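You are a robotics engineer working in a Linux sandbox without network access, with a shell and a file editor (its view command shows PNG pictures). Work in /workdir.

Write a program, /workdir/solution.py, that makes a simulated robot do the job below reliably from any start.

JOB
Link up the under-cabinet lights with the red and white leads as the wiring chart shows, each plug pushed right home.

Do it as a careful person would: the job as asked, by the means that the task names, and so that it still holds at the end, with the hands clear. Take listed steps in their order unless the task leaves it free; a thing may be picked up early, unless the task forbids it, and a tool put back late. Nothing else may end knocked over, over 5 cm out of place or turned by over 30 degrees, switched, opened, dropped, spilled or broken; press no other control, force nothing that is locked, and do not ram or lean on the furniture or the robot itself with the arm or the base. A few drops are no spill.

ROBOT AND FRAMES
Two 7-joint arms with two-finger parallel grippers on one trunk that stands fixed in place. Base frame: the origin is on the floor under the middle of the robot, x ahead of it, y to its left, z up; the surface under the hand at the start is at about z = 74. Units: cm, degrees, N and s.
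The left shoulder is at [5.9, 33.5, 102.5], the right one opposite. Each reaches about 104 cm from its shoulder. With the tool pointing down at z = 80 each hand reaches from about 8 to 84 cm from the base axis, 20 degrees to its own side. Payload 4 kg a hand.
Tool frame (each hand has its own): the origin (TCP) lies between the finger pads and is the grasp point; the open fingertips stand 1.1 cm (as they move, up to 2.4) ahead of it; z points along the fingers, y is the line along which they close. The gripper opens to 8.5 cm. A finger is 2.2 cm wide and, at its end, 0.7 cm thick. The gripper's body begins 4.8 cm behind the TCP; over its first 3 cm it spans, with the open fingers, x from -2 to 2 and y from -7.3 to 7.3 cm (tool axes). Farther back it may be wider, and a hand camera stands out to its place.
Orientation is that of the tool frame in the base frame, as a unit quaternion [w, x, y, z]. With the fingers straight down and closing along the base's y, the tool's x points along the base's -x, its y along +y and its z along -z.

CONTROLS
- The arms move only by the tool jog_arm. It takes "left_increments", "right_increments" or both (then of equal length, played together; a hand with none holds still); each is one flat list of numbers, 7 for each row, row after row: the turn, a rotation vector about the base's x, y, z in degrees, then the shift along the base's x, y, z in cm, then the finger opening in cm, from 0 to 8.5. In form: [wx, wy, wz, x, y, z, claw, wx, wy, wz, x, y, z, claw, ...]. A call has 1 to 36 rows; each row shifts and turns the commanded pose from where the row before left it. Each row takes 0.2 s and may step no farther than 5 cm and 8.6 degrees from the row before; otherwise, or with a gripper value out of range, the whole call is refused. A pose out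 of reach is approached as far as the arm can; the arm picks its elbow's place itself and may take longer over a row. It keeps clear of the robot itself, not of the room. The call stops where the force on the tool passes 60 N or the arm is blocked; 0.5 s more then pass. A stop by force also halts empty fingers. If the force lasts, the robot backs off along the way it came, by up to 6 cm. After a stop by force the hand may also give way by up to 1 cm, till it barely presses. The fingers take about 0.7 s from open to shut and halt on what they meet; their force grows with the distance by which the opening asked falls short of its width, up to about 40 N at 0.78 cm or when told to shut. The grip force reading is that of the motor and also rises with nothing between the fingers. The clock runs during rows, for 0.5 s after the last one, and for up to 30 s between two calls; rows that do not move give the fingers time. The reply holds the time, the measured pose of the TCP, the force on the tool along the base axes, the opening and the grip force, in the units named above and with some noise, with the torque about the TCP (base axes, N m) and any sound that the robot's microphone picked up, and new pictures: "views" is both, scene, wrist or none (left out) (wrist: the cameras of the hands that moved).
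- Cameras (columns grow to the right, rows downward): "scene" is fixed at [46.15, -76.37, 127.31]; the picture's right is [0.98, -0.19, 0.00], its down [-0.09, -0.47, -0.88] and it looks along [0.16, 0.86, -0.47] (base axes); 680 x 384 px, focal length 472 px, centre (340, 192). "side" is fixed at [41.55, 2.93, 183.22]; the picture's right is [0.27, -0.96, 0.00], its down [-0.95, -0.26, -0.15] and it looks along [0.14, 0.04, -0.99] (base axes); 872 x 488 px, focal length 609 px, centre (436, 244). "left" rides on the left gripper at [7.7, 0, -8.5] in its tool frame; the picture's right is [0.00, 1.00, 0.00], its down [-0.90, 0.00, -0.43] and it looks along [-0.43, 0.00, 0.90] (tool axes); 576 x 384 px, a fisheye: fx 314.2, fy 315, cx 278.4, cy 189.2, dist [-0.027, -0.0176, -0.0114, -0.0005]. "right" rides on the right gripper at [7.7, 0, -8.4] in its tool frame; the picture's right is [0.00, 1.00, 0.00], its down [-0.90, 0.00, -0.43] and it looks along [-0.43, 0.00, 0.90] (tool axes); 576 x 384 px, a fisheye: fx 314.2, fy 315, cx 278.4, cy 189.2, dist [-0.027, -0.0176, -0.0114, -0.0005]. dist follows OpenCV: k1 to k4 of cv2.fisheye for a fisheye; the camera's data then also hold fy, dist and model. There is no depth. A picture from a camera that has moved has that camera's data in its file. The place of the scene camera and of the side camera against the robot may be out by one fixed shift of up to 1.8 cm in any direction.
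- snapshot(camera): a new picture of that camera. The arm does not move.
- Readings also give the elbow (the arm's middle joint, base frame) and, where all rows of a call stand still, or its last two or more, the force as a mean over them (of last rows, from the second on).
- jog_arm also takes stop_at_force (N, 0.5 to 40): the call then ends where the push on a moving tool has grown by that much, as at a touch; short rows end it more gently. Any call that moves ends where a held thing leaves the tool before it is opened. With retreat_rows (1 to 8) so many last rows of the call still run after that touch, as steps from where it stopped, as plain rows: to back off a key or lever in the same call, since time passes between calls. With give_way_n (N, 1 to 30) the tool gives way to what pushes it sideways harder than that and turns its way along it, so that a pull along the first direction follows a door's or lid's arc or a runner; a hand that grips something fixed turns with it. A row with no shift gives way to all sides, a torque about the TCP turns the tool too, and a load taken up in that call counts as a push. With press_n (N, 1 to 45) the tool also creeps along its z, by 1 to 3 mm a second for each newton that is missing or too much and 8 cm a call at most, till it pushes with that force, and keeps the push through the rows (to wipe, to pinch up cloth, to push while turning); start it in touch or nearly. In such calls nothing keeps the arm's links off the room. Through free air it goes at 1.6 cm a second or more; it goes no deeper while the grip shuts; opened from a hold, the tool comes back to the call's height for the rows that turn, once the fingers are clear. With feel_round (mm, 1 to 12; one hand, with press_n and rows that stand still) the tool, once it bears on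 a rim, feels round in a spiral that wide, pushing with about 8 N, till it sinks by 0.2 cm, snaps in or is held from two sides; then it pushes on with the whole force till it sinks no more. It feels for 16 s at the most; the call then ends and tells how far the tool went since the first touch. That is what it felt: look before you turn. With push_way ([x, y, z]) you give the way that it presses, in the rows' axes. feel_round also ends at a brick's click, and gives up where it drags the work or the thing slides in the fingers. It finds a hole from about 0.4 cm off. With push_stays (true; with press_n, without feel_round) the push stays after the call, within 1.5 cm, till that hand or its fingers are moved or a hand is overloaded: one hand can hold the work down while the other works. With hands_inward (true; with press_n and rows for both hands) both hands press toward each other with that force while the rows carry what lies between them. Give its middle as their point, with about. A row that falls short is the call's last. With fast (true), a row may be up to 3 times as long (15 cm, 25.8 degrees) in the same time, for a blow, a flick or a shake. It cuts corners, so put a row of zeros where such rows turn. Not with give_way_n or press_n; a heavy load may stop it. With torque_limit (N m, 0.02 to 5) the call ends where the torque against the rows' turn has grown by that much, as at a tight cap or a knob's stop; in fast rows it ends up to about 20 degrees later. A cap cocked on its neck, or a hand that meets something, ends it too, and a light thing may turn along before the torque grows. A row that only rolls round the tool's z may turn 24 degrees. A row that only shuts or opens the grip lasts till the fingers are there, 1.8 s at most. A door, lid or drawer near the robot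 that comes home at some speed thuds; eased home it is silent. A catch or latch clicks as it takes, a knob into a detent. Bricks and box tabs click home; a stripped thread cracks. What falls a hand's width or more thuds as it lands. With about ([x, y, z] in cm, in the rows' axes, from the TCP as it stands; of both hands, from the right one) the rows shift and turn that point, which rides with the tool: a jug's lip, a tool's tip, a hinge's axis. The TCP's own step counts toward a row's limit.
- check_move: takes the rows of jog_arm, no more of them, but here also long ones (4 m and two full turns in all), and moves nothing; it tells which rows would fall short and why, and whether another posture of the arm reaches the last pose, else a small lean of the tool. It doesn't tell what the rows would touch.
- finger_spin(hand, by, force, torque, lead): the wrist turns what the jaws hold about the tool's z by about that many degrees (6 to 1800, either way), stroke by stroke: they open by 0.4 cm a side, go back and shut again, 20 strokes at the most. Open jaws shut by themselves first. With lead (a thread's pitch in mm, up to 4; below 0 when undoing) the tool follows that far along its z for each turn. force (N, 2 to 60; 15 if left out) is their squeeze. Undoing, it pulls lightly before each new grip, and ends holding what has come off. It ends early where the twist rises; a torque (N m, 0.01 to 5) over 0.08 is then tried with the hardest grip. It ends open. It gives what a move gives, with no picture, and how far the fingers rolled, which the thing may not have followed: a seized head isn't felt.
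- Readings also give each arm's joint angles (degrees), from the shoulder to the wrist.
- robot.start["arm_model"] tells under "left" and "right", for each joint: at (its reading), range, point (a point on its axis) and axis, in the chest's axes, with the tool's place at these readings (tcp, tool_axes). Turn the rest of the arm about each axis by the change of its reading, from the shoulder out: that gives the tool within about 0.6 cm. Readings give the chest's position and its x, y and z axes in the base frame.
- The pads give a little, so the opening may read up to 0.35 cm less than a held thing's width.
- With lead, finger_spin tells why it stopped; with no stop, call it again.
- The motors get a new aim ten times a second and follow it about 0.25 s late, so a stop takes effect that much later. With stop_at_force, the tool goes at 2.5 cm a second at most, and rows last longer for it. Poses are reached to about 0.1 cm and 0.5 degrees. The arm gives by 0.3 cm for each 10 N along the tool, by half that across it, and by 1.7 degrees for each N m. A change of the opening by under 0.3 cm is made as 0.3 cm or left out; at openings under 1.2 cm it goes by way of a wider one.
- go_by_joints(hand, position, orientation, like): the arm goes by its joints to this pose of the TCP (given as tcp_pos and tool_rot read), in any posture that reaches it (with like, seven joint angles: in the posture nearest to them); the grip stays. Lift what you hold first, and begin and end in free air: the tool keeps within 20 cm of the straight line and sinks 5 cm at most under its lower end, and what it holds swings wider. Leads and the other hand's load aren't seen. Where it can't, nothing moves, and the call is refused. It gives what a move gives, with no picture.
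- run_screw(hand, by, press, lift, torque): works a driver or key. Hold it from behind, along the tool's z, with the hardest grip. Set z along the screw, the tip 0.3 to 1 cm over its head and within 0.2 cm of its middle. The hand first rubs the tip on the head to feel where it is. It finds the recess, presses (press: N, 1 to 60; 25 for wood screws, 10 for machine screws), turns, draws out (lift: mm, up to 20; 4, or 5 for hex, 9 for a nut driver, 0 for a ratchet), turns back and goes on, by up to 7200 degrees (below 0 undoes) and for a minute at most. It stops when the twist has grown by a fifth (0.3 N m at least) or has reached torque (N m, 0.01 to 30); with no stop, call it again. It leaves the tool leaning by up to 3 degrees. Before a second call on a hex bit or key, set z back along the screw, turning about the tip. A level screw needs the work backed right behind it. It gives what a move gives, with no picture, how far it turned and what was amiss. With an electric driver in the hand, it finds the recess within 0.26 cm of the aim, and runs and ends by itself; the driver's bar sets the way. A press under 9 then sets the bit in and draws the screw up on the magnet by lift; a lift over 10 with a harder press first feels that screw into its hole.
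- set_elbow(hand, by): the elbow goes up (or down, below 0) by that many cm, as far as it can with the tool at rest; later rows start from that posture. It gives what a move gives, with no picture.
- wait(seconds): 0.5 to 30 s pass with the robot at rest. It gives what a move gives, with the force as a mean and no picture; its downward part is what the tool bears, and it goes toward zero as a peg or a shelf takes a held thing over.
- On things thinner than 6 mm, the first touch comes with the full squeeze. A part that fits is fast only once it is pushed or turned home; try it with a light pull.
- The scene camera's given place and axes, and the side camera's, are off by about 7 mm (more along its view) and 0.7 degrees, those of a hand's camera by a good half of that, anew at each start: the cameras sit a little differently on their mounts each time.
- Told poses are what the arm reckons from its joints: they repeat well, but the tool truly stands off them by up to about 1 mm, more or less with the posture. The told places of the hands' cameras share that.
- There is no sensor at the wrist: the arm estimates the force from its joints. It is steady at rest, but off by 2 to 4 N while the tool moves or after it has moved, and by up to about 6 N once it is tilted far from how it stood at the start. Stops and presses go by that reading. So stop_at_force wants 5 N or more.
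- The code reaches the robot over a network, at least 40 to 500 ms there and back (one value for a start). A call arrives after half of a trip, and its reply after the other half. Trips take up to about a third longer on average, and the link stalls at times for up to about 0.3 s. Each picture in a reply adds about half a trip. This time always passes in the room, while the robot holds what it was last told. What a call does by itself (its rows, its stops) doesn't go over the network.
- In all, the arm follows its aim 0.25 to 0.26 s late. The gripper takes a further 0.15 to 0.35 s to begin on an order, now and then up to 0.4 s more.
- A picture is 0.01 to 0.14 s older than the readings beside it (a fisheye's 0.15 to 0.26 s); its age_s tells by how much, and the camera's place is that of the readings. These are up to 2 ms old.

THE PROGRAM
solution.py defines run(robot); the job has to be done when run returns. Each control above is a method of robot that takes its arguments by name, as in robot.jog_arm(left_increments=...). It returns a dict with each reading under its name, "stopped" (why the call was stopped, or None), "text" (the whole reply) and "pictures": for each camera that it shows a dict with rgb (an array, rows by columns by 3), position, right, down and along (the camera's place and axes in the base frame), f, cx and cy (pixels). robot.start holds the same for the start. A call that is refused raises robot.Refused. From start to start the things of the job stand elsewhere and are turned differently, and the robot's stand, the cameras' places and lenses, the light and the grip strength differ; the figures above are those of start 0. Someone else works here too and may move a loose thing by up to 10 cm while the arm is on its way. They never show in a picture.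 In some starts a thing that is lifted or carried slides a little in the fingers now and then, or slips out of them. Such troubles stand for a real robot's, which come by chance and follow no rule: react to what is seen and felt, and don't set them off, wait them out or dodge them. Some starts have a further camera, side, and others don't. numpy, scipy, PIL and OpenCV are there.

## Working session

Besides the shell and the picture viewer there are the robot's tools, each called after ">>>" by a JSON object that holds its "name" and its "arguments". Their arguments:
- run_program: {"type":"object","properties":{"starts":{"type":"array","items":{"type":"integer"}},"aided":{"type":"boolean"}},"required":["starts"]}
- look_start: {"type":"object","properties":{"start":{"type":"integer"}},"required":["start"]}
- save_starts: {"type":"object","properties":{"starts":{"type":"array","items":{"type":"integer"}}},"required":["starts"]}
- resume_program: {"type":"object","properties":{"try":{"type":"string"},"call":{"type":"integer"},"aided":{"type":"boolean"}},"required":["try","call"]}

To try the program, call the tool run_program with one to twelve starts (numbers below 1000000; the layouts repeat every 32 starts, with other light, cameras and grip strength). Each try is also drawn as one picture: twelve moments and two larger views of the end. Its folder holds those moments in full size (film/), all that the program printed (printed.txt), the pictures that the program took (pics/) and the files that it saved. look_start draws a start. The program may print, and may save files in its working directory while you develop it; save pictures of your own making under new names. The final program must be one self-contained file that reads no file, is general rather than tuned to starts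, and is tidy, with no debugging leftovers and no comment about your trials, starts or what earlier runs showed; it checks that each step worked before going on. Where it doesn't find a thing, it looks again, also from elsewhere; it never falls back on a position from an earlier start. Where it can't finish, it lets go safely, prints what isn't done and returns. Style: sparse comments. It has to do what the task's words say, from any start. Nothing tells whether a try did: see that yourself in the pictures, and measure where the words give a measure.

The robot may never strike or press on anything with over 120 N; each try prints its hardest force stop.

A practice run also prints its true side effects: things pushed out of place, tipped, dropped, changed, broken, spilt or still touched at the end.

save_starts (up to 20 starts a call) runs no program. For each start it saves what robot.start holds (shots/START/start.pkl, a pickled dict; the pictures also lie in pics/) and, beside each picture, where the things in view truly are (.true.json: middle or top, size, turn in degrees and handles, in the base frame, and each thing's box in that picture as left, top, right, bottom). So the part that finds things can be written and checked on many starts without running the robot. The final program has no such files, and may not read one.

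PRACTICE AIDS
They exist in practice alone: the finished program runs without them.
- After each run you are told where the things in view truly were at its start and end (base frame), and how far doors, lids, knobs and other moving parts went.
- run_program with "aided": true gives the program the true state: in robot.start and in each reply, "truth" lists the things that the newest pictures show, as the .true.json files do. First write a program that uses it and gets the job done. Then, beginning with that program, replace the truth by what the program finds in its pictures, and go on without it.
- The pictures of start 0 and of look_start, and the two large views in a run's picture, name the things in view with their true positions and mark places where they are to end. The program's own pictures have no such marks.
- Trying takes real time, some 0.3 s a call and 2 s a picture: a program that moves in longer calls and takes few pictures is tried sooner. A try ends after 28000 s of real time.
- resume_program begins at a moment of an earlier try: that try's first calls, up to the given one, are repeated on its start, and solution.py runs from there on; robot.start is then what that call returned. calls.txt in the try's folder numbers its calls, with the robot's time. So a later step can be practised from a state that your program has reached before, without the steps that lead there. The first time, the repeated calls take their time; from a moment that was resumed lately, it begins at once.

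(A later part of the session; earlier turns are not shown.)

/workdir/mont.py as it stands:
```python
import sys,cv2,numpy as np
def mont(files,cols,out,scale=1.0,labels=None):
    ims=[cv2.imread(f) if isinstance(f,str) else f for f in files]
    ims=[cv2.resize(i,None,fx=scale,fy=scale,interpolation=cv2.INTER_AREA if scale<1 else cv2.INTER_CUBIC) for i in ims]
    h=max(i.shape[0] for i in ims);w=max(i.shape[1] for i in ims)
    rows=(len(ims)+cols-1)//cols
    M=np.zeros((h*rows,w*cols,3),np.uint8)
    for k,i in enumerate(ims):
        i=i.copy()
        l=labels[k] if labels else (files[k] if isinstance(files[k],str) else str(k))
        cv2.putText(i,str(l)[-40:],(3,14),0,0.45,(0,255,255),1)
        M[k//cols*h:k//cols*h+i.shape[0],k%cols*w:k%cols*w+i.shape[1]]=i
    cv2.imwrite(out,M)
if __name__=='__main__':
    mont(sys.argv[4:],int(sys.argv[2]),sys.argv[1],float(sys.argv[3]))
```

View /workdir/v/a.png

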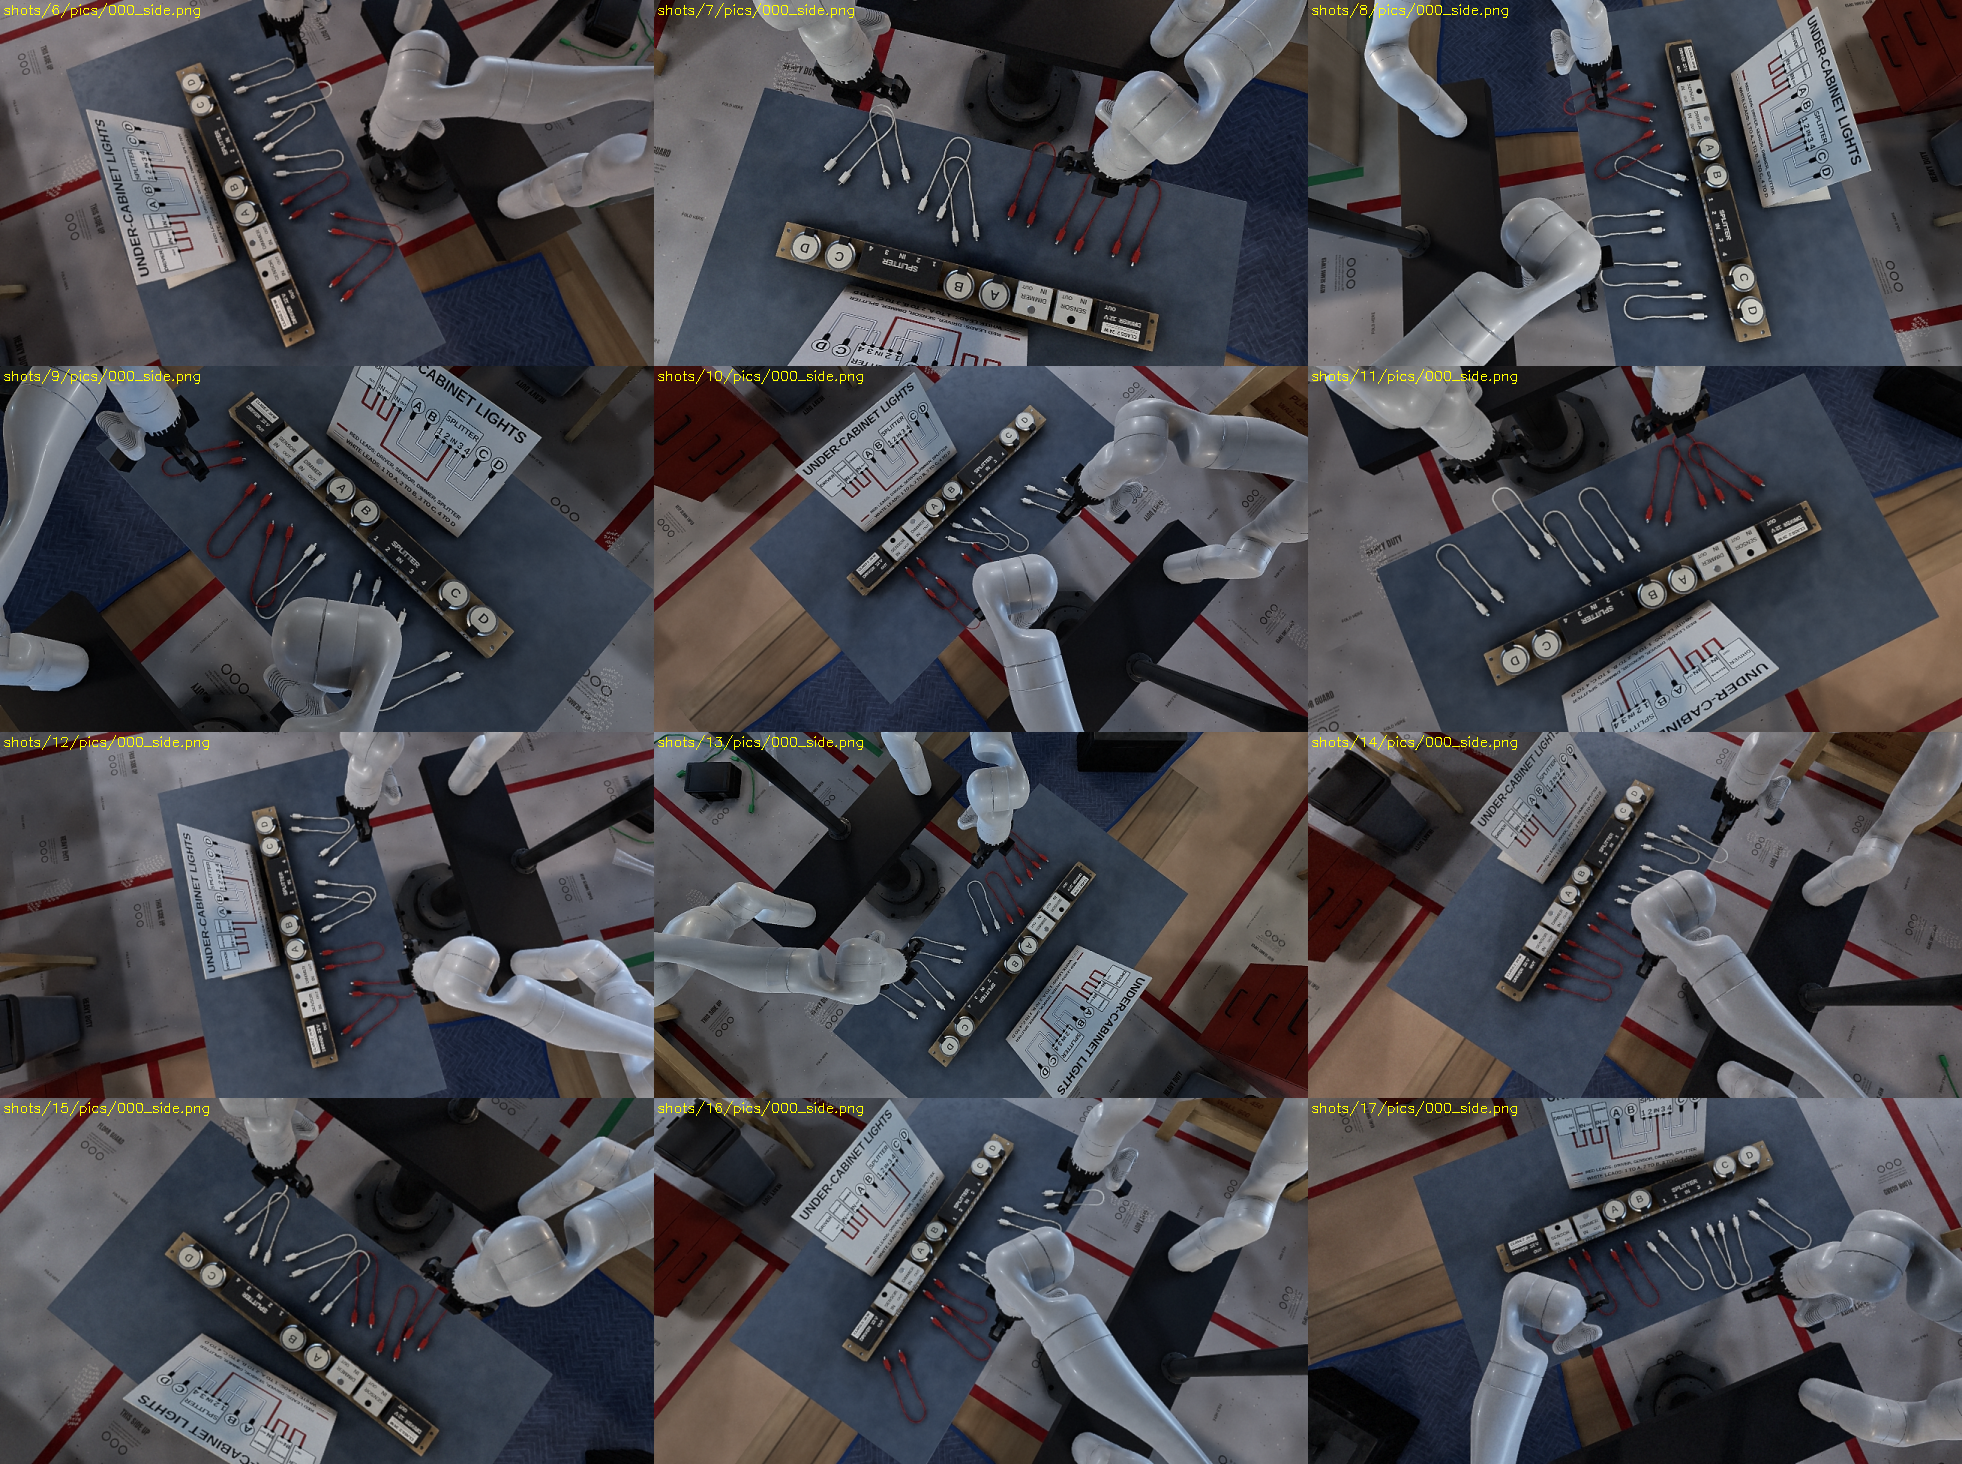

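View /workdir/v/b.png

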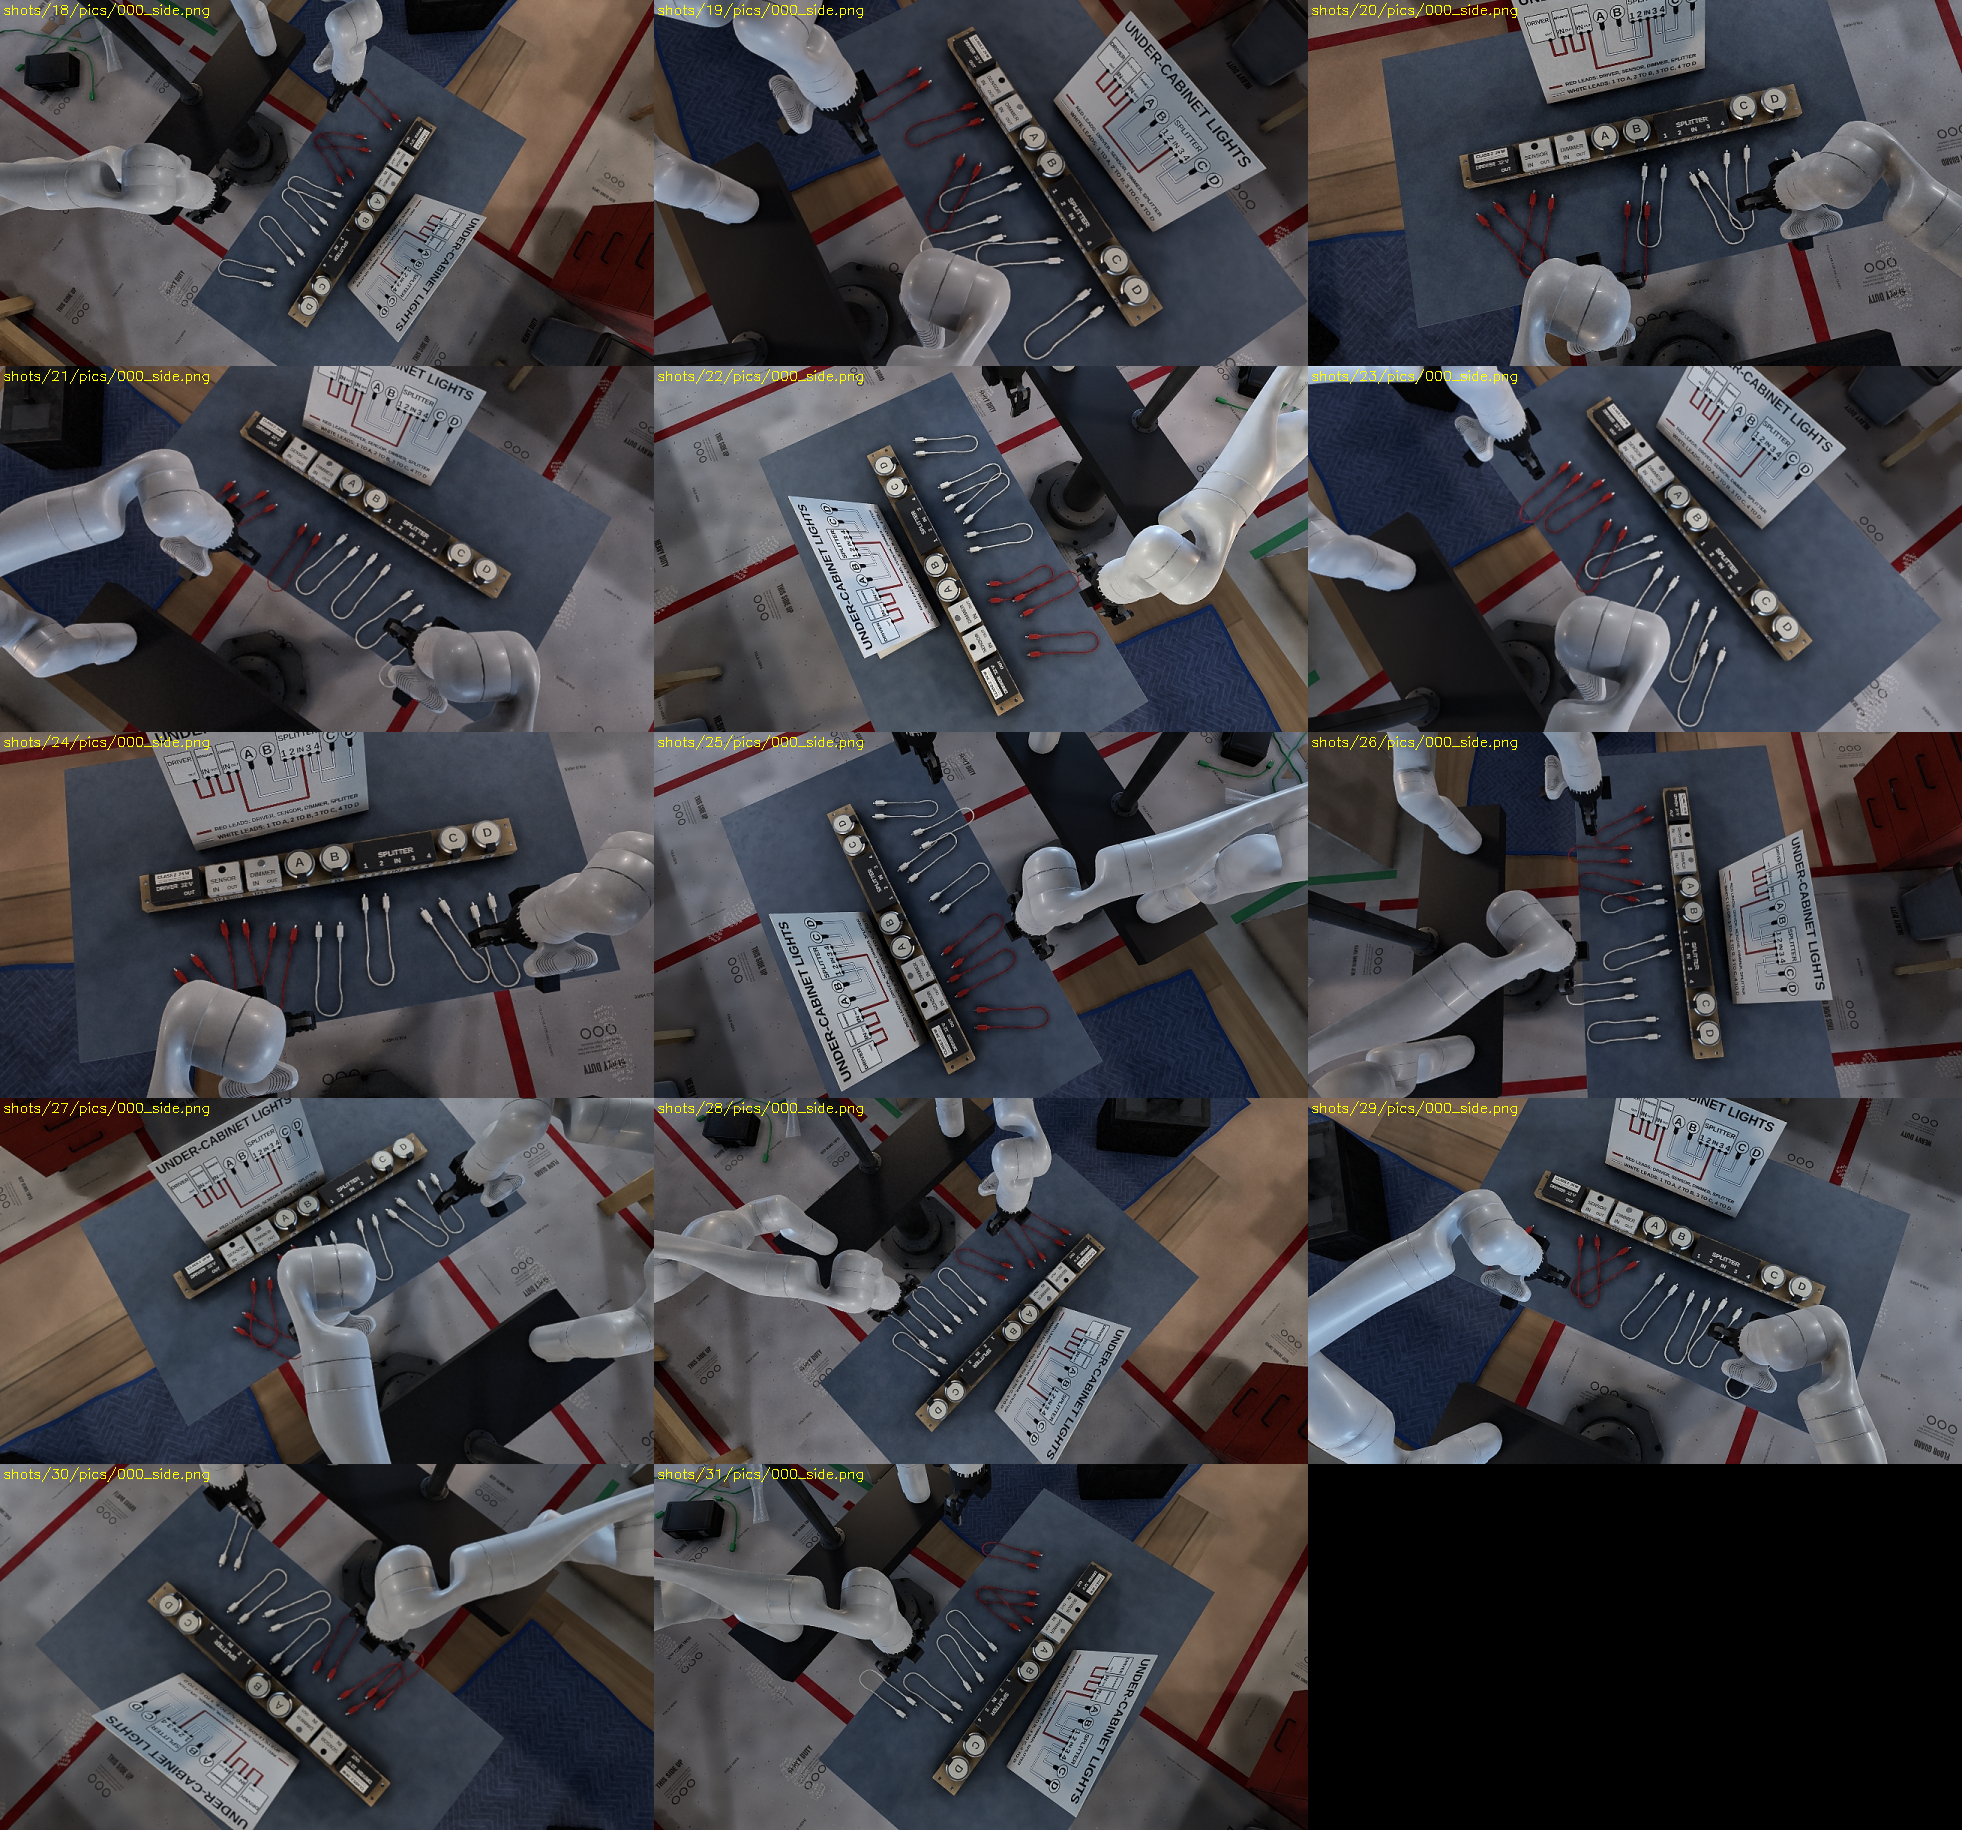

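```bash
cd /workdir && python3 -c "
import json,glob,collections,pickle
c=collections.Counter()
for f in glob.glob('shots/*/pics/*.true.json'):
    for t in json.load(open(f))['things']: c[t['name'],tuple(t.keys())]+=1
print(c)
import numpy as np
for s in range(32):
    P={}
    for f in glob.glob(f'shots/{s}/pics/*.true.json'):
        for t in json.load(open(f))['things']:
            if t['name']=='barrel plug':P[tuple(t['centre'])]=t
    a=np.array(list(P));d=pickle.load(open(f'shots/{s}/start.pkl','rb'))
    print(s,len(P),a.min(0),a.max(0),sorted(set(t['yaw'] for t in P.values())),d['left_tcp_pos'],d['right_tcp_pos'],d['chest position'],d['pictures']['left']['f'],d['pictures']['right']['f'])
"
```

```text
Counter({('barrel plug', ('name', 'centre', 'size', 'yaw', 'tilt', 'foot_top_z', 'box')): 1266, ('link lead', ('name', 'centre', 'corners', 'top_z', 'box')): 761, ('barrel plug', ('name', 'centre', 'size', 'yaw', 'tilt', 'foot_top_z')): 14, ('link lead', ('name', 'centre', 'corners', 'top_z')): 7})
0 10 [55.9 -5.4 74.6] [66.9 42.  74.7] [-118.0, -113.0, -99.0, -73.0] [48.7, 24.1, 106.56] [43.8, -14.1, 109.39] [0.01, -0.0, 102.48] 314.2 314.2
1 10 [ 57.8 -13.2  74.6] [68.  37.4 74.6] [-109.0, -104.0, -98.0, -96.0, -80.0, -78.0, -74.0] [42.4, 17.82, 109.85] [50.09, -21.01, 105.86] [0.02, -0.0, 102.46] 314.2 314.2
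2 10 [ 54.2 -24.1  74.6] [67.2 32.2 74.6] [-123.0, -110.0, -108.0, -92.0] [52.67, 13.52, 100.93] [48.17, -25.19, 107.26] [-0.01, -0.01, 102.47] 314.2 314.2
3 10 [62.7 -9.2 74.6] [68.5 36.8 74.7] [-120.0, -109.0, -94.0, -92.0, -79.0, -78.0] [41.73, 19.32, 108.42] [43.47, -14.95, 109.22] [0.01, 0.01, 102.48] 314.2 314.2
4 10 [58.2 -2.6 74.6] [67.9 44.6 74.6] [-117.0, -112.0, -93.0, -87.0, -83.0, -76.0, -66.0] [49.24, 23.07, 103.98] [44.52, -11.76, 104.9] [-0.02, -0.02, 102.49] 314.2 314.2
5 10 [ 57.9 -13.   74.6] [67.7 39.2 74.7] [-115.0, -105.0, -92.0, -79.0, -70.0, -68.0, -67.0, -64.0] [46.86, 27.59, 109.76] [50.58, -19.9, 101.37] [-0.01, -0.0, 102.47] 314.2 314.2
6 10 [ 53.5 -16.   74.6] [65.2 36.1 74.6] [-127.0, -124.0, -109.0, -84.0, -82.0, -75.0, -74.0, -73.0] [44.39, 12.04, 108.22] [50.22, -20.8, 103.97] [0.01, -0.01, 102.48] 314.2 314.2
7 10 [ 57.6 -16.2  74.6] [66.5 34.5 74.7] [-105.0, -101.0, -99.0, -98.0, -69.0] [51.86, 16.1, 103.36] [48.44, -24.68, 107.37] [0.01, -0.0, 102.46] 314.2 314.2
8 10 [56.  -9.2 74.6] [68.1 39.4 74.7] [-123.0, -121.0, -115.0, -114.0, -96.0, -73.0, -71.0, -69.0, -68.0] [50.08, 21.11, 99.98] [41.99, -18.74, 107.21] [-0.01, -0.0, 102.48] 314.2 314.2
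9 10 [58.8 -1.9 74.6] [67.7 48.7 74.6] [-122.0, -89.0, -84.0, -79.0, -64.0, -60.0, -59.0] [51.67, 35.5, 104.53] [45.1, -8.93, 108.73] [-0.0, -0.0, 102.48] 314.2 314.2
10 10 [58.  -1.9 74.6] [68.1 30.5 74.6] [-93.0, -88.0, -87.0, -81.0, -63.0] [42.78, 16.63, 108.95] [44.54, -11.29, 107.41] [-0.01, -0.0, 102.46] 314.2 314.2
11 10 [58.6 -6.3 74.6] [66.5 43.2 74.7] [-127.0, -95.0, -89.0, -81.0, -73.0, -64.0, -62.0] [49.49, 22.4, 101.24] [45.02, -9.42, 106.88] [0.01, 0.01, 102.48] 314.2 314.2
12 10 [ 60.3 -10.2  74.6] [68.  42.6 74.6] [-110.0, -107.0, -105.0, -104.0, -94.0, -82.0, -75.0, -66.0, -65.0] [48.89, 23.76, 103.56] [51.87, -16.25, 103.47] [-0.0, -0.0, 102.48] 314.2 314.2
13 10 [ 58.6 -10.3  74.6] [67.7 39.6 74.6] [-120.0, -116.0, -111.0, -107.0, -92.0, -89.0, -64.0] [50.1, 21.08, 103.94] [51.57, -17.11, 102.63] [-0.0, 0.01, 102.48] 314.2 314.2
14 10 [ 59.4 -12.   74.6] [68.5 37.4 74.6] [-94.0, -84.0, -78.0, -75.0] [42.8, 16.85, 108.87] [42.91, -16.48, 110.75] [0.01, 0.01, 102.49] 314.2 314.2
15 10 [ 56.9 -12.7  74.6] [65.1 30.3 74.6] [-120.0, -96.0, -95.0, -88.0, -85.0, -74.0, -70.0, -61.0, -58.0] [49.73, 21.84, 106.13] [51.01, -18.75, 103.34] [-0.01, 0.01, 102.47] 314.2 314.2
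16 10 [55.3 -1.8 74.6] [68.2 43.4 74.7] [-123.0, -99.0, -98.0, -89.0, -77.0, -73.0] [42.46, 17.61, 107.84] [44.13, -13.12, 108.04] [-0.01, 0.01, 102.48] 314.2 314.2
17 10 [ 61.5 -24.7  74.6] [68.3 34.  74.6] [-89.0, -88.0, -82.0, -81.0, -70.0] [51.47, 17.47, 100.95] [40.83, -21.19, 109.78] [-0.01, 0.0, 102.49] 314.2 314.2
18 10 [ 58.7 -16.3  74.6] [65.7 36.8 74.6] [-113.0, -112.0, -103.0, -100.0, -99.0, -83.0, -76.0, -68.0, -66.0] [49.92, 21.38, 102.75] [40.67, -21.35, 109.18] [-0.0, -0.01, 102.48] 314.2 314.2
19 10 [56.4 -6.7 74.6] [68.3 43.1 74.7] [-106.0, -104.0, -99.0, -98.0, -85.0, -59.0, -58.0] [41.87, 19.09, 109.63] [43.29, -15.41, 105.31] [0.0, -0.0, 102.49] 314.2 314.2
20 10 [ 57.3 -12.   74.6] [67.  43.6 74.7] [-109.0, -108.0, -107.0, -105.0, -75.0, -68.0, -59.0, -58.0] [43.14, 15.93, 107.43] [51.34, -17.79, 101.69] [-0.0, -0.01, 102.49] 314.2 314.2
21 10 [ 55.2 -16.2  74.6] [63.  34.5 74.6] [-118.0, -113.0, -103.0, -102.0, -101.0, -97.0, -90.0] [43.83, 13.87, 106.05] [47.38, -26.59, 108.76] [0.01, 0.01, 102.49] 314.2 314.2
22 10 [59.6 -1.5 74.6] [66.3 47.1 74.6] [-116.0, -115.0, -106.0, -91.0, -77.0, -73.0] [49.66, 38.26, 105.11] [45.09, -8.57, 109.38] [-0.0, -0.0, 102.48] 314.2 314.2
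23 10 [ 57.4 -12.8  74.6] [64.2 31.4 74.7] [-107.0, -105.0, -92.0, -80.0, -71.0, -65.0, -64.0] [48.49, 24.5, 102.15] [42.06, -18.57, 110.57] [0.01, 0.0, 102.49] 314.2 314.2
24 10 [56.8 -8.2 74.6] [66.3 39.7 74.6] [-111.0, -107.0, -100.0, -96.0, -87.0, -84.0, -57.0] [42.04, 18.66, 107.62] [50.02, -21.38, 104.19] [0.02, 0.01, 102.48] 314.2 314.2
25 10 [ 61.2 -13.6  74.6] [68.  39.7 74.6] [-116.0, -89.0, -79.0, -78.0, -77.0] [48.31, 24.77, 102.16] [50.11, -21.12, 104.76] [-0.01, -0.01, 102.49] 314.2 314.2
26 10 [57.6 -9.4 74.6] [67.7 40.2 74.7] [-108.0, -107.0, -96.0, -87.0, -86.0, -77.0, -64.0] [50.24, 20.71, 105.28] [43.79, -14.02, 105.6] [-0.0, -0.01, 102.5] 314.2 314.2
27 10 [ 56.3 -13.4  74.6] [68.1 38.  74.6] [-118.0, -107.0, -104.0, -87.0, -61.0] [42.2, 18.24, 110.76] [49.5, -22.5, 102.01] [0.01, 0.0, 102.5] 314.2 314.2
28 10 [ 59.7 -23.3  74.6] [67.5 31.7 74.6] [-102.0, -90.0, -88.0, -75.0, -68.0] [53.1, 11.47, 100.99] [48.3, -24.95, 100.98] [0.01, -0.01, 102.5] 314.2 314.2
29 10 [60.6 -7.  74.6] [67.8 48.3 74.7] [-126.0, -125.0, -110.0, -106.0, -92.0, -70.0, -60.0] [49.96, 31.26, 100.18] [52.67, -13.11, 101.59] [-0.0, -0.02, 102.47] 314.2 314.2
30 10 [ 57.2 -11.1  74.6] [68.4 30.6 74.6] [-114.0, -107.0, -105.0, -96.0, -95.0, -94.0, -78.0] [51.1, 18.68, 104.37] [49.47, -22.6, 105.27] [-0.0, 0.02, 102.5] 314.2 314.2
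31 10 [ 55.3 -13.   74.6] [67.  38.1 74.6] [-108.0, -101.0, -92.0, -88.0, -70.0, -60.0, -57.0] [41.78, 19.19, 108.33] [51.5, -17.46, 101.18] [-0.01, 0.02, 102.47] 314.2 314.2
```

```bash
cd /workdir && cat > solution.py <<'E'
import numpy as np, pickle, time
from scipy.spatial.transform import Rotation as Rot

DOWN = np.diag([-1.0, 1.0, -1.0])
def tool(yaw, tilt=0.0):
    return Rot.from_euler('z', yaw, degrees=True).as_matrix() @ Rot.from_euler('y', -tilt, degrees=True).as_matrix() @ DOWN
def qmat(q):
    return Rot.from_quat([q[1], q[2], q[3], q[0]]).as_matrix()

class Bot:
    def __init__(s, robot):
        s.r = robot; s.last = robot.start; s.claw = {'left': 8.5, 'right': 8.5}; s.n = 0
    def pose(s, h):
        return np.array(s.last[h + '_tcp_pos']), qmat(s.last[h + '_tool_rot'])
    def rows(s, h, p, R, claw, step=3.5, n=None):
        p0, R0 = s.pose(h)
        d = np.array(p) - p0; w = Rot.from_matrix(R @ R0.T).as_rotvec(degrees=True)
        n = n or int(max(1, np.ceil(np.linalg.norm(d) / step), np.ceil(np.linalg.norm(w) / 7)))
        return [list(w / n) + list(d / n) + [claw]] * n
    def go(s, h, p, R, claw=None, views='none', **k):
        if claw is not None: s.claw[h] = claw
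        rows = s.rows(h, p, R, s.claw[h], step=k.pop('step', 3.5)) + [[0] * 6 + [s.claw[h]]] * k.pop('hold', 1)
        t = time.time()
        s.last = s.r.jog_arm(**{h + '_increments': [float(v) for r in rows for v in r]}, views=views, **k)
        print('go', h, np.round(p, 2), '->', s.last[h + '_tcp_pos'], s.last['stopped'], 't', s.last['time'], 'real', round(time.time() - t, 1))
        if views != 'none': s.save(s.last)
        return s.last
    def save(s, r):
        pickle.dump(r, open(f'r{s.n:03d}.pkl', 'wb')); s.n += 1

def run(robot):
    b = Bot(robot)
    for y in (38, 24, 10):
        b.go('left', [66, y, 88], tool(0, 0), views='wrist')
    for y in (10, 22, 34):
        b.go('left', [69, y, 81], tool(0, 25), views='wrist')
    print(b.last['text'])
    b.go('left', [62, 34, 84], tool(0, 0), views='wrist')
    b.go('left', [62, 34, 84], tool(0, 0), claw=1.3, hold=5, views='wrist')
    b.go('left', [55, 34, 100], tool(0, 0), claw=8.5)
    for y in (-4, -20):
        b.go('right', [69, y, 81], tool(0, 25), views='wrist')
    b.go('right', [63, -4, 82], tool(0, 0), views='wrist')
    r = robot.snapshot(camera='right'); print(r['text']); b.save(r)
    for h, sg in (('left', 1), ('right', -1)):
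        for tilt in (0, 10, 20, 30):
            for y in (10, 0, -10, -20):
                rows = b.rows(h, [72, sg * y + (0), 79], tool(0, tilt), 8.5, n=1)
                print(h, tilt, sg * y, robot.check_move(**{h + '_increments': [float(v) for v in rows[0]]})['text'][:200])
E
```

```text
(no output)
```

>>> {"name": "run_program", "arguments": {"starts": [0]}}

```text
start 0: the program ran to its end; ended at 30 s after 45 calls; force stops 0; side effects: none; picture: runs/003_start0/film.png
truly, at the start (base frame, cm): link lead middle [55.8, 36.6, 74.2]; barrel plug middle [65.6, 42.0, 74.6], turned -73.0 degrees; barrel plug middle [66.9, 37.4, 74.6], turned -73.0 degrees; link lead middle [48.8, 34.3, 74.4]; barrel plug middle [59.6, 31.7, 74.7], turned -118.0 degrees; barrel plug middle [57.5, 27.1, 74.6], turned -113.0 degrees; link lead middle [47.3, 20.5, 74.2]; barrel plug middle [58.1, 17.6, 74.6], turned -118.0 degrees; barrel plug middle [55.9, 13.3, 74.6], turned -118.0 degrees; link lead middle [52.2, 12.1, 74.3]; barrel plug middle [63.2, 12.5, 74.6], turned -99.0 degrees; barrel plug middle [62.5, 7.7, 74.6], turned -99.0 degrees; link lead middle [55.7, 1.9, 74.2]; barrel plug middle [66.5, -1.2, 74.6], turned -118.0 degrees; barrel plug middle [64.3, -5.4, 74.6], turned -118.0 degrees; link lead middle [54.6, -12.1, 74.2]
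truly, at the end (base frame, cm): link lead middle [55.8, 36.6, 74.2]; barrel plug middle [65.6, 42.0, 74.6], turned -73.0 degrees; barrel plug middle [66.9, 37.4, 74.6], turned -73.0 degrees; link lead middle [48.8, 34.3, 74.4]; barrel plug middle [59.6, 31.7, 74.7], turned -118.0 degrees; barrel plug middle [57.5, 27.1, 74.6], turned -113.0 degrees; link lead middle [47.3, 20.5, 74.2]; barrel plug middle [58.1, 17.6, 74.6], turned -118.0 degrees; barrel plug middle [55.9, 13.3, 74.6], turned -118.0 degrees; link lead middle [52.2, 12.1, 74.3]; barrel plug middle [63.2, 12.5, 74.6], turned -99.0 degrees; barrel plug middle [62.5, 7.7, 74.6], turned -99.0 degrees; link lead middle [55.7, 1.9, 74.2]; barrel plug middle [66.5, -1.2, 74.6], turned -118.0 degrees; barrel plug middle [64.3, -5.4, 74.6], turned -118.0 degrees; link lead middle [54.6, -12.1, 74.2]
7.9 cm and 6.0 degrees; no clear posture reaches the last pose from here)
left 20 -20 left hand would fall short: row 1 (row 1: the arm would meet the other arm; short by 27.6 cm and 9.0 degrees; no clear posture reaches the last pose from here; it does with the tool turned by [0.0, -3
left 30 10 every row is in reach
left 30 0 left hand would fall short: row 1 (row 1: the arm would meet the other arm; short by 4.4 cm and 3.0 degrees; no clear posture reaches the last pose from here; it does with the tool turned by [-13.0, 0
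left 30 -10 left hand would fall short: row 1 (row 1: the arm would meet the other arm; short by 15.7 cm and 9.0 degrees; no clear posture reaches the last pose from here; it does with the tool turned by [9.0, -1
left 30 -20 left hand would fall short: row 1 (row 1: the arm would meet the other arm; short by 26.1 cm and 12.0 degrees; another posture of the arm reaches the last pose)
right 0 -10 every row is in reach
right 0 0 right hand would fall short: row 1 (row 1: joint 4 at its end (1 is at the shoulder); short by 0.5 cm and 0.0 degrees; no clear posture reaches the last pose from here; it does with the tool turned by
right 0 10 right hand would fall short: row 1 (row 1: joint 4 at its end (1 is at the shoulder); short by 6.2 cm and 0.0 degrees; no clear posture reaches the last pose from here; it does with the tool turned by
right 0 20 right hand would fall short: row 1 (row 1: joint 4 at its end (1 is at the shoulder); short by 13.8 cm and 0.0 degrees; no clear posture reaches the last pose from here)
right 10 -10 every row is in reach
right 10 0 every row is in reach
right 10 10 right hand would fall short: row 1 (row 1: joint 4 at its end (1 is at the shoulder); short by 1.2 cm and 0.0 degrees; no clear posture reaches the last pose from here; it does with the tool turned by
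right 10 20 right hand would fall short: row 1 (row 1: joint 4 at its end (1 is at the shoulder); short by 10.5 cm and 3.0 degrees; no clear posture reaches the last pose from here; it does with the tool turned b
right 20 -10 every row is in reach
right 20 0 every row is in reach
right 20 10 every row is in reach
right 20 20 right hand would fall short: row 1 (row 1: joint 4 at its end (1 is at the shoulder); short by 5.5 cm and 4.0 degrees; no clear posture reaches the last pose from here; it does with the tool turned by
right 30 -10 every row is in reach
right 30 0 every row is in reach
right 30 10 every row is in reach
right 30 20 every row is in reach
```

```bash
cd /workdir && ls runs/003_start0 runs/003_start0/pics && head -c 4500 runs/003_start0/printed.txt; python3 mont.py v/a.png 3 1 runs/003_start0/pics/0[0-9][1-9]*png runs/003_start0/pics/010*png
```

```text
runs/003_start0:
calls.txt
film
film.png
pics
printed.txt
r000.pkl
r001.pkl
r002.pkl
r003.pkl
r004.pkl
r005.pkl
r006.pkl
r007.pkl
r008.pkl
r009.pkl
r010.pkl
r011.pkl
solution.py

runs/003_start0/pics:
000_left.json
000_left.png
000_right.json
000_right.png
000_scene.json
000_scene.png
000_side.json
000_side.png
001_left.json
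001_left.png
002_left.json
002_left.png
003_left.json
003_left.png
005_left.json
005_left.png
006_left.json
006_left.png
007_left.json
007_left.png
009_left.json
009_left.png
010_left.json
010_left.png
013_right.json
013_right.png
014_right.json
014_right.png
016_right.json
016_right.png
017_right.json
017_right.png
go left [66 38 88] -> [65.97, 37.97, 88.03] None t 2.8 real 2.3
go left [66 24 88] -> [65.98, 23.97, 87.99] None t 4.6 real 1.6
go left [66 10 88] -> [66.1, 10.13, 88.0] None t 7.0 real 2.0
go left [69 10 81] -> [68.97, 9.86, 80.98] None t 9.5 real 2.1
go left [69 22 81] -> [69.01, 22.09, 80.96] None t 11.2 real 1.6
go left [69 34 81] -> [69.0, 34.04, 80.99] None t 12.8 real 1.6
time: 12.8
left_tcp_pos: [69.0, 34.04, 80.99]
left_tool_rot: [0.217, 0.0, 0.976, 0.0]
left_ft_force: [0.9, 0.0, -0.7]
left_wrist_torque: [-0.06, 0.37, 0.06]
left_gripper_width: 8.52
left_grip_force: 0.2
left_joint angles: [-16.9, 47.3, -25.5, 94.2, 49.6, 22.6, 139.8]
left_elbow: [35.18, 42.49, 131.2]
right_tcp_pos: [43.79, -14.1, 109.39]
right_tool_rot: [0.0, -0.001, 1.0, 0.0]
right_ft_force: [-0.7, -1.0, 1.4]
right_wrist_torque: [0.24, -0.13, 0.04]
right_gripper_width: 8.52
right_grip_force: 0.0
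right_joint angles: [3.9, 17.8, -31.9, 79.2, 9.4, 85.6, 144.8]
right_elbow: [18.59, -32.82, 142.59]
left joints allow a turn about the tool's z of: [50.0, -360.0]
chest position: [0.01, -0.0, 102.48]
chest axes: [[1.0, 0.0001, 0.0], [-0.0001, 1.0, 0.0], [0.0, 0.0, 1.0]]
go left [62 34 84] -> [61.95, 33.94, 84.01] None t 14.7 real 1.7
go left [62 34 84] -> [62.08, 34.03, 83.98] None t 16.5 real 1.6
go left [ 55  34 100] -> [54.88, 33.97, 100.04] None t 18.6 real 1.1
go right [69 -4 81] -> [68.97, -4.01, 81.07] None t 21.8 real 2.6
go right [ 69 -20  81] -> [69.01, -20.04, 81.04] None t 23.8 real 1.8
go right [63 -4 82] -> [62.96, -3.97, 81.96] None t 25.9 real 1.9
taken
left 0 10 every row is in reach
left 0 0 left hand would fall short: row 1 (row 1: joint 4 at its end (1 is at the shoulder); short by 1.0 cm and 0.0 degrees; no clear posture reaches the last pose from here; it does with the tool turned by 
left 0 -10 left hand would fall short: row 1 (row 1: the arm would meet the other arm; short by 17.0 cm and 0.0 degrees; no clear posture reaches the last pose from here)
left 0 -20 left hand would fall short: row 1 (row 1: the arm would meet the other arm; short by 28.0 cm and 0.0 degrees; no clear posture reaches the last pose from here)
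left 10 10 every row is in reach
left 10 0 left hand would fall short: row 1 (row 1: the arm would meet the other arm; short by 8.3 cm and 2.0 degrees; no clear posture reaches the last pose from here; it does with the tool turned by [-15.0, 0
left 10 -10 left hand would fall short: row 1 (row 1: the arm would meet the other arm; short by 18.8 cm and 4.0 degrees; no clear posture reaches the last pose from here)
left 10 -20 left hand would fall short: row 1 (row 1: the arm would meet the other arm; short by 28.6 cm and 5.0 degrees; no clear posture reaches the last pose from here)
left 20 10 every row is in reach
left 20 0 left hand would fall short: row 1 (row 1: the arm would meet the other arm; short by 7.1 cm and 3.0 degrees; no clear posture reaches the last pose from here; it does with the tool turned by [-14.0, 0
left 20 -10 left hand would fall short: row 1 (row 1: the arm would meet the other arm; short by 17.9 cm and 6.0 degrees; no clear posture reaches the last pose from here)
left 20 -20 left hand would fall short: row 1 (row 1: the arm would meet the other arm; short by 27.6 cm and 9.0 degrees; no clear posture reaches the last pose from here; it does with the tool turned by [0.0, -3
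left 30 10 every row is in reach
left 30 0 left hand would fall short: row 1 (row 1: the arm would meet the other arm; short by 4.4 cm and 3.0 degrees; no clear posture reaches the last pose from here; it does with the tool turned by [-13.0, 0
left 30 -10 left hand would fall short: row 1 (row 1: the arm would meet the other arm; short by 15.7 cm and 9.0 degrees; no clear posture reaches the last pose from here; it does with the tool turned by [9.0, -1
left 30 -20 left hand would fall short: row 1 (row 1: the arm would meet the other arm; short by 26.1 cm and 12.0 degrees; another posture of the arm reaches the last pose)
right 0 -10 every row is in reach
right 0 0 right hand would fall short: row 1 (row 1: joint 4 at its end (1 is at the shoulder); short by 0.5 cm and 0.0 degrees; no clear posture reaches the last pose from here; it does with the tool turned by
right 0 10 right hand would fall short: row 1 (row 1: joint 4 at its end (1 is at the shoulder); short by 6.2 cm and 0.0 degrees; no clear posture reaches the last pose from here; it does with the tool turned by
right 0 20 right hand would fall short: row 1 (row
```

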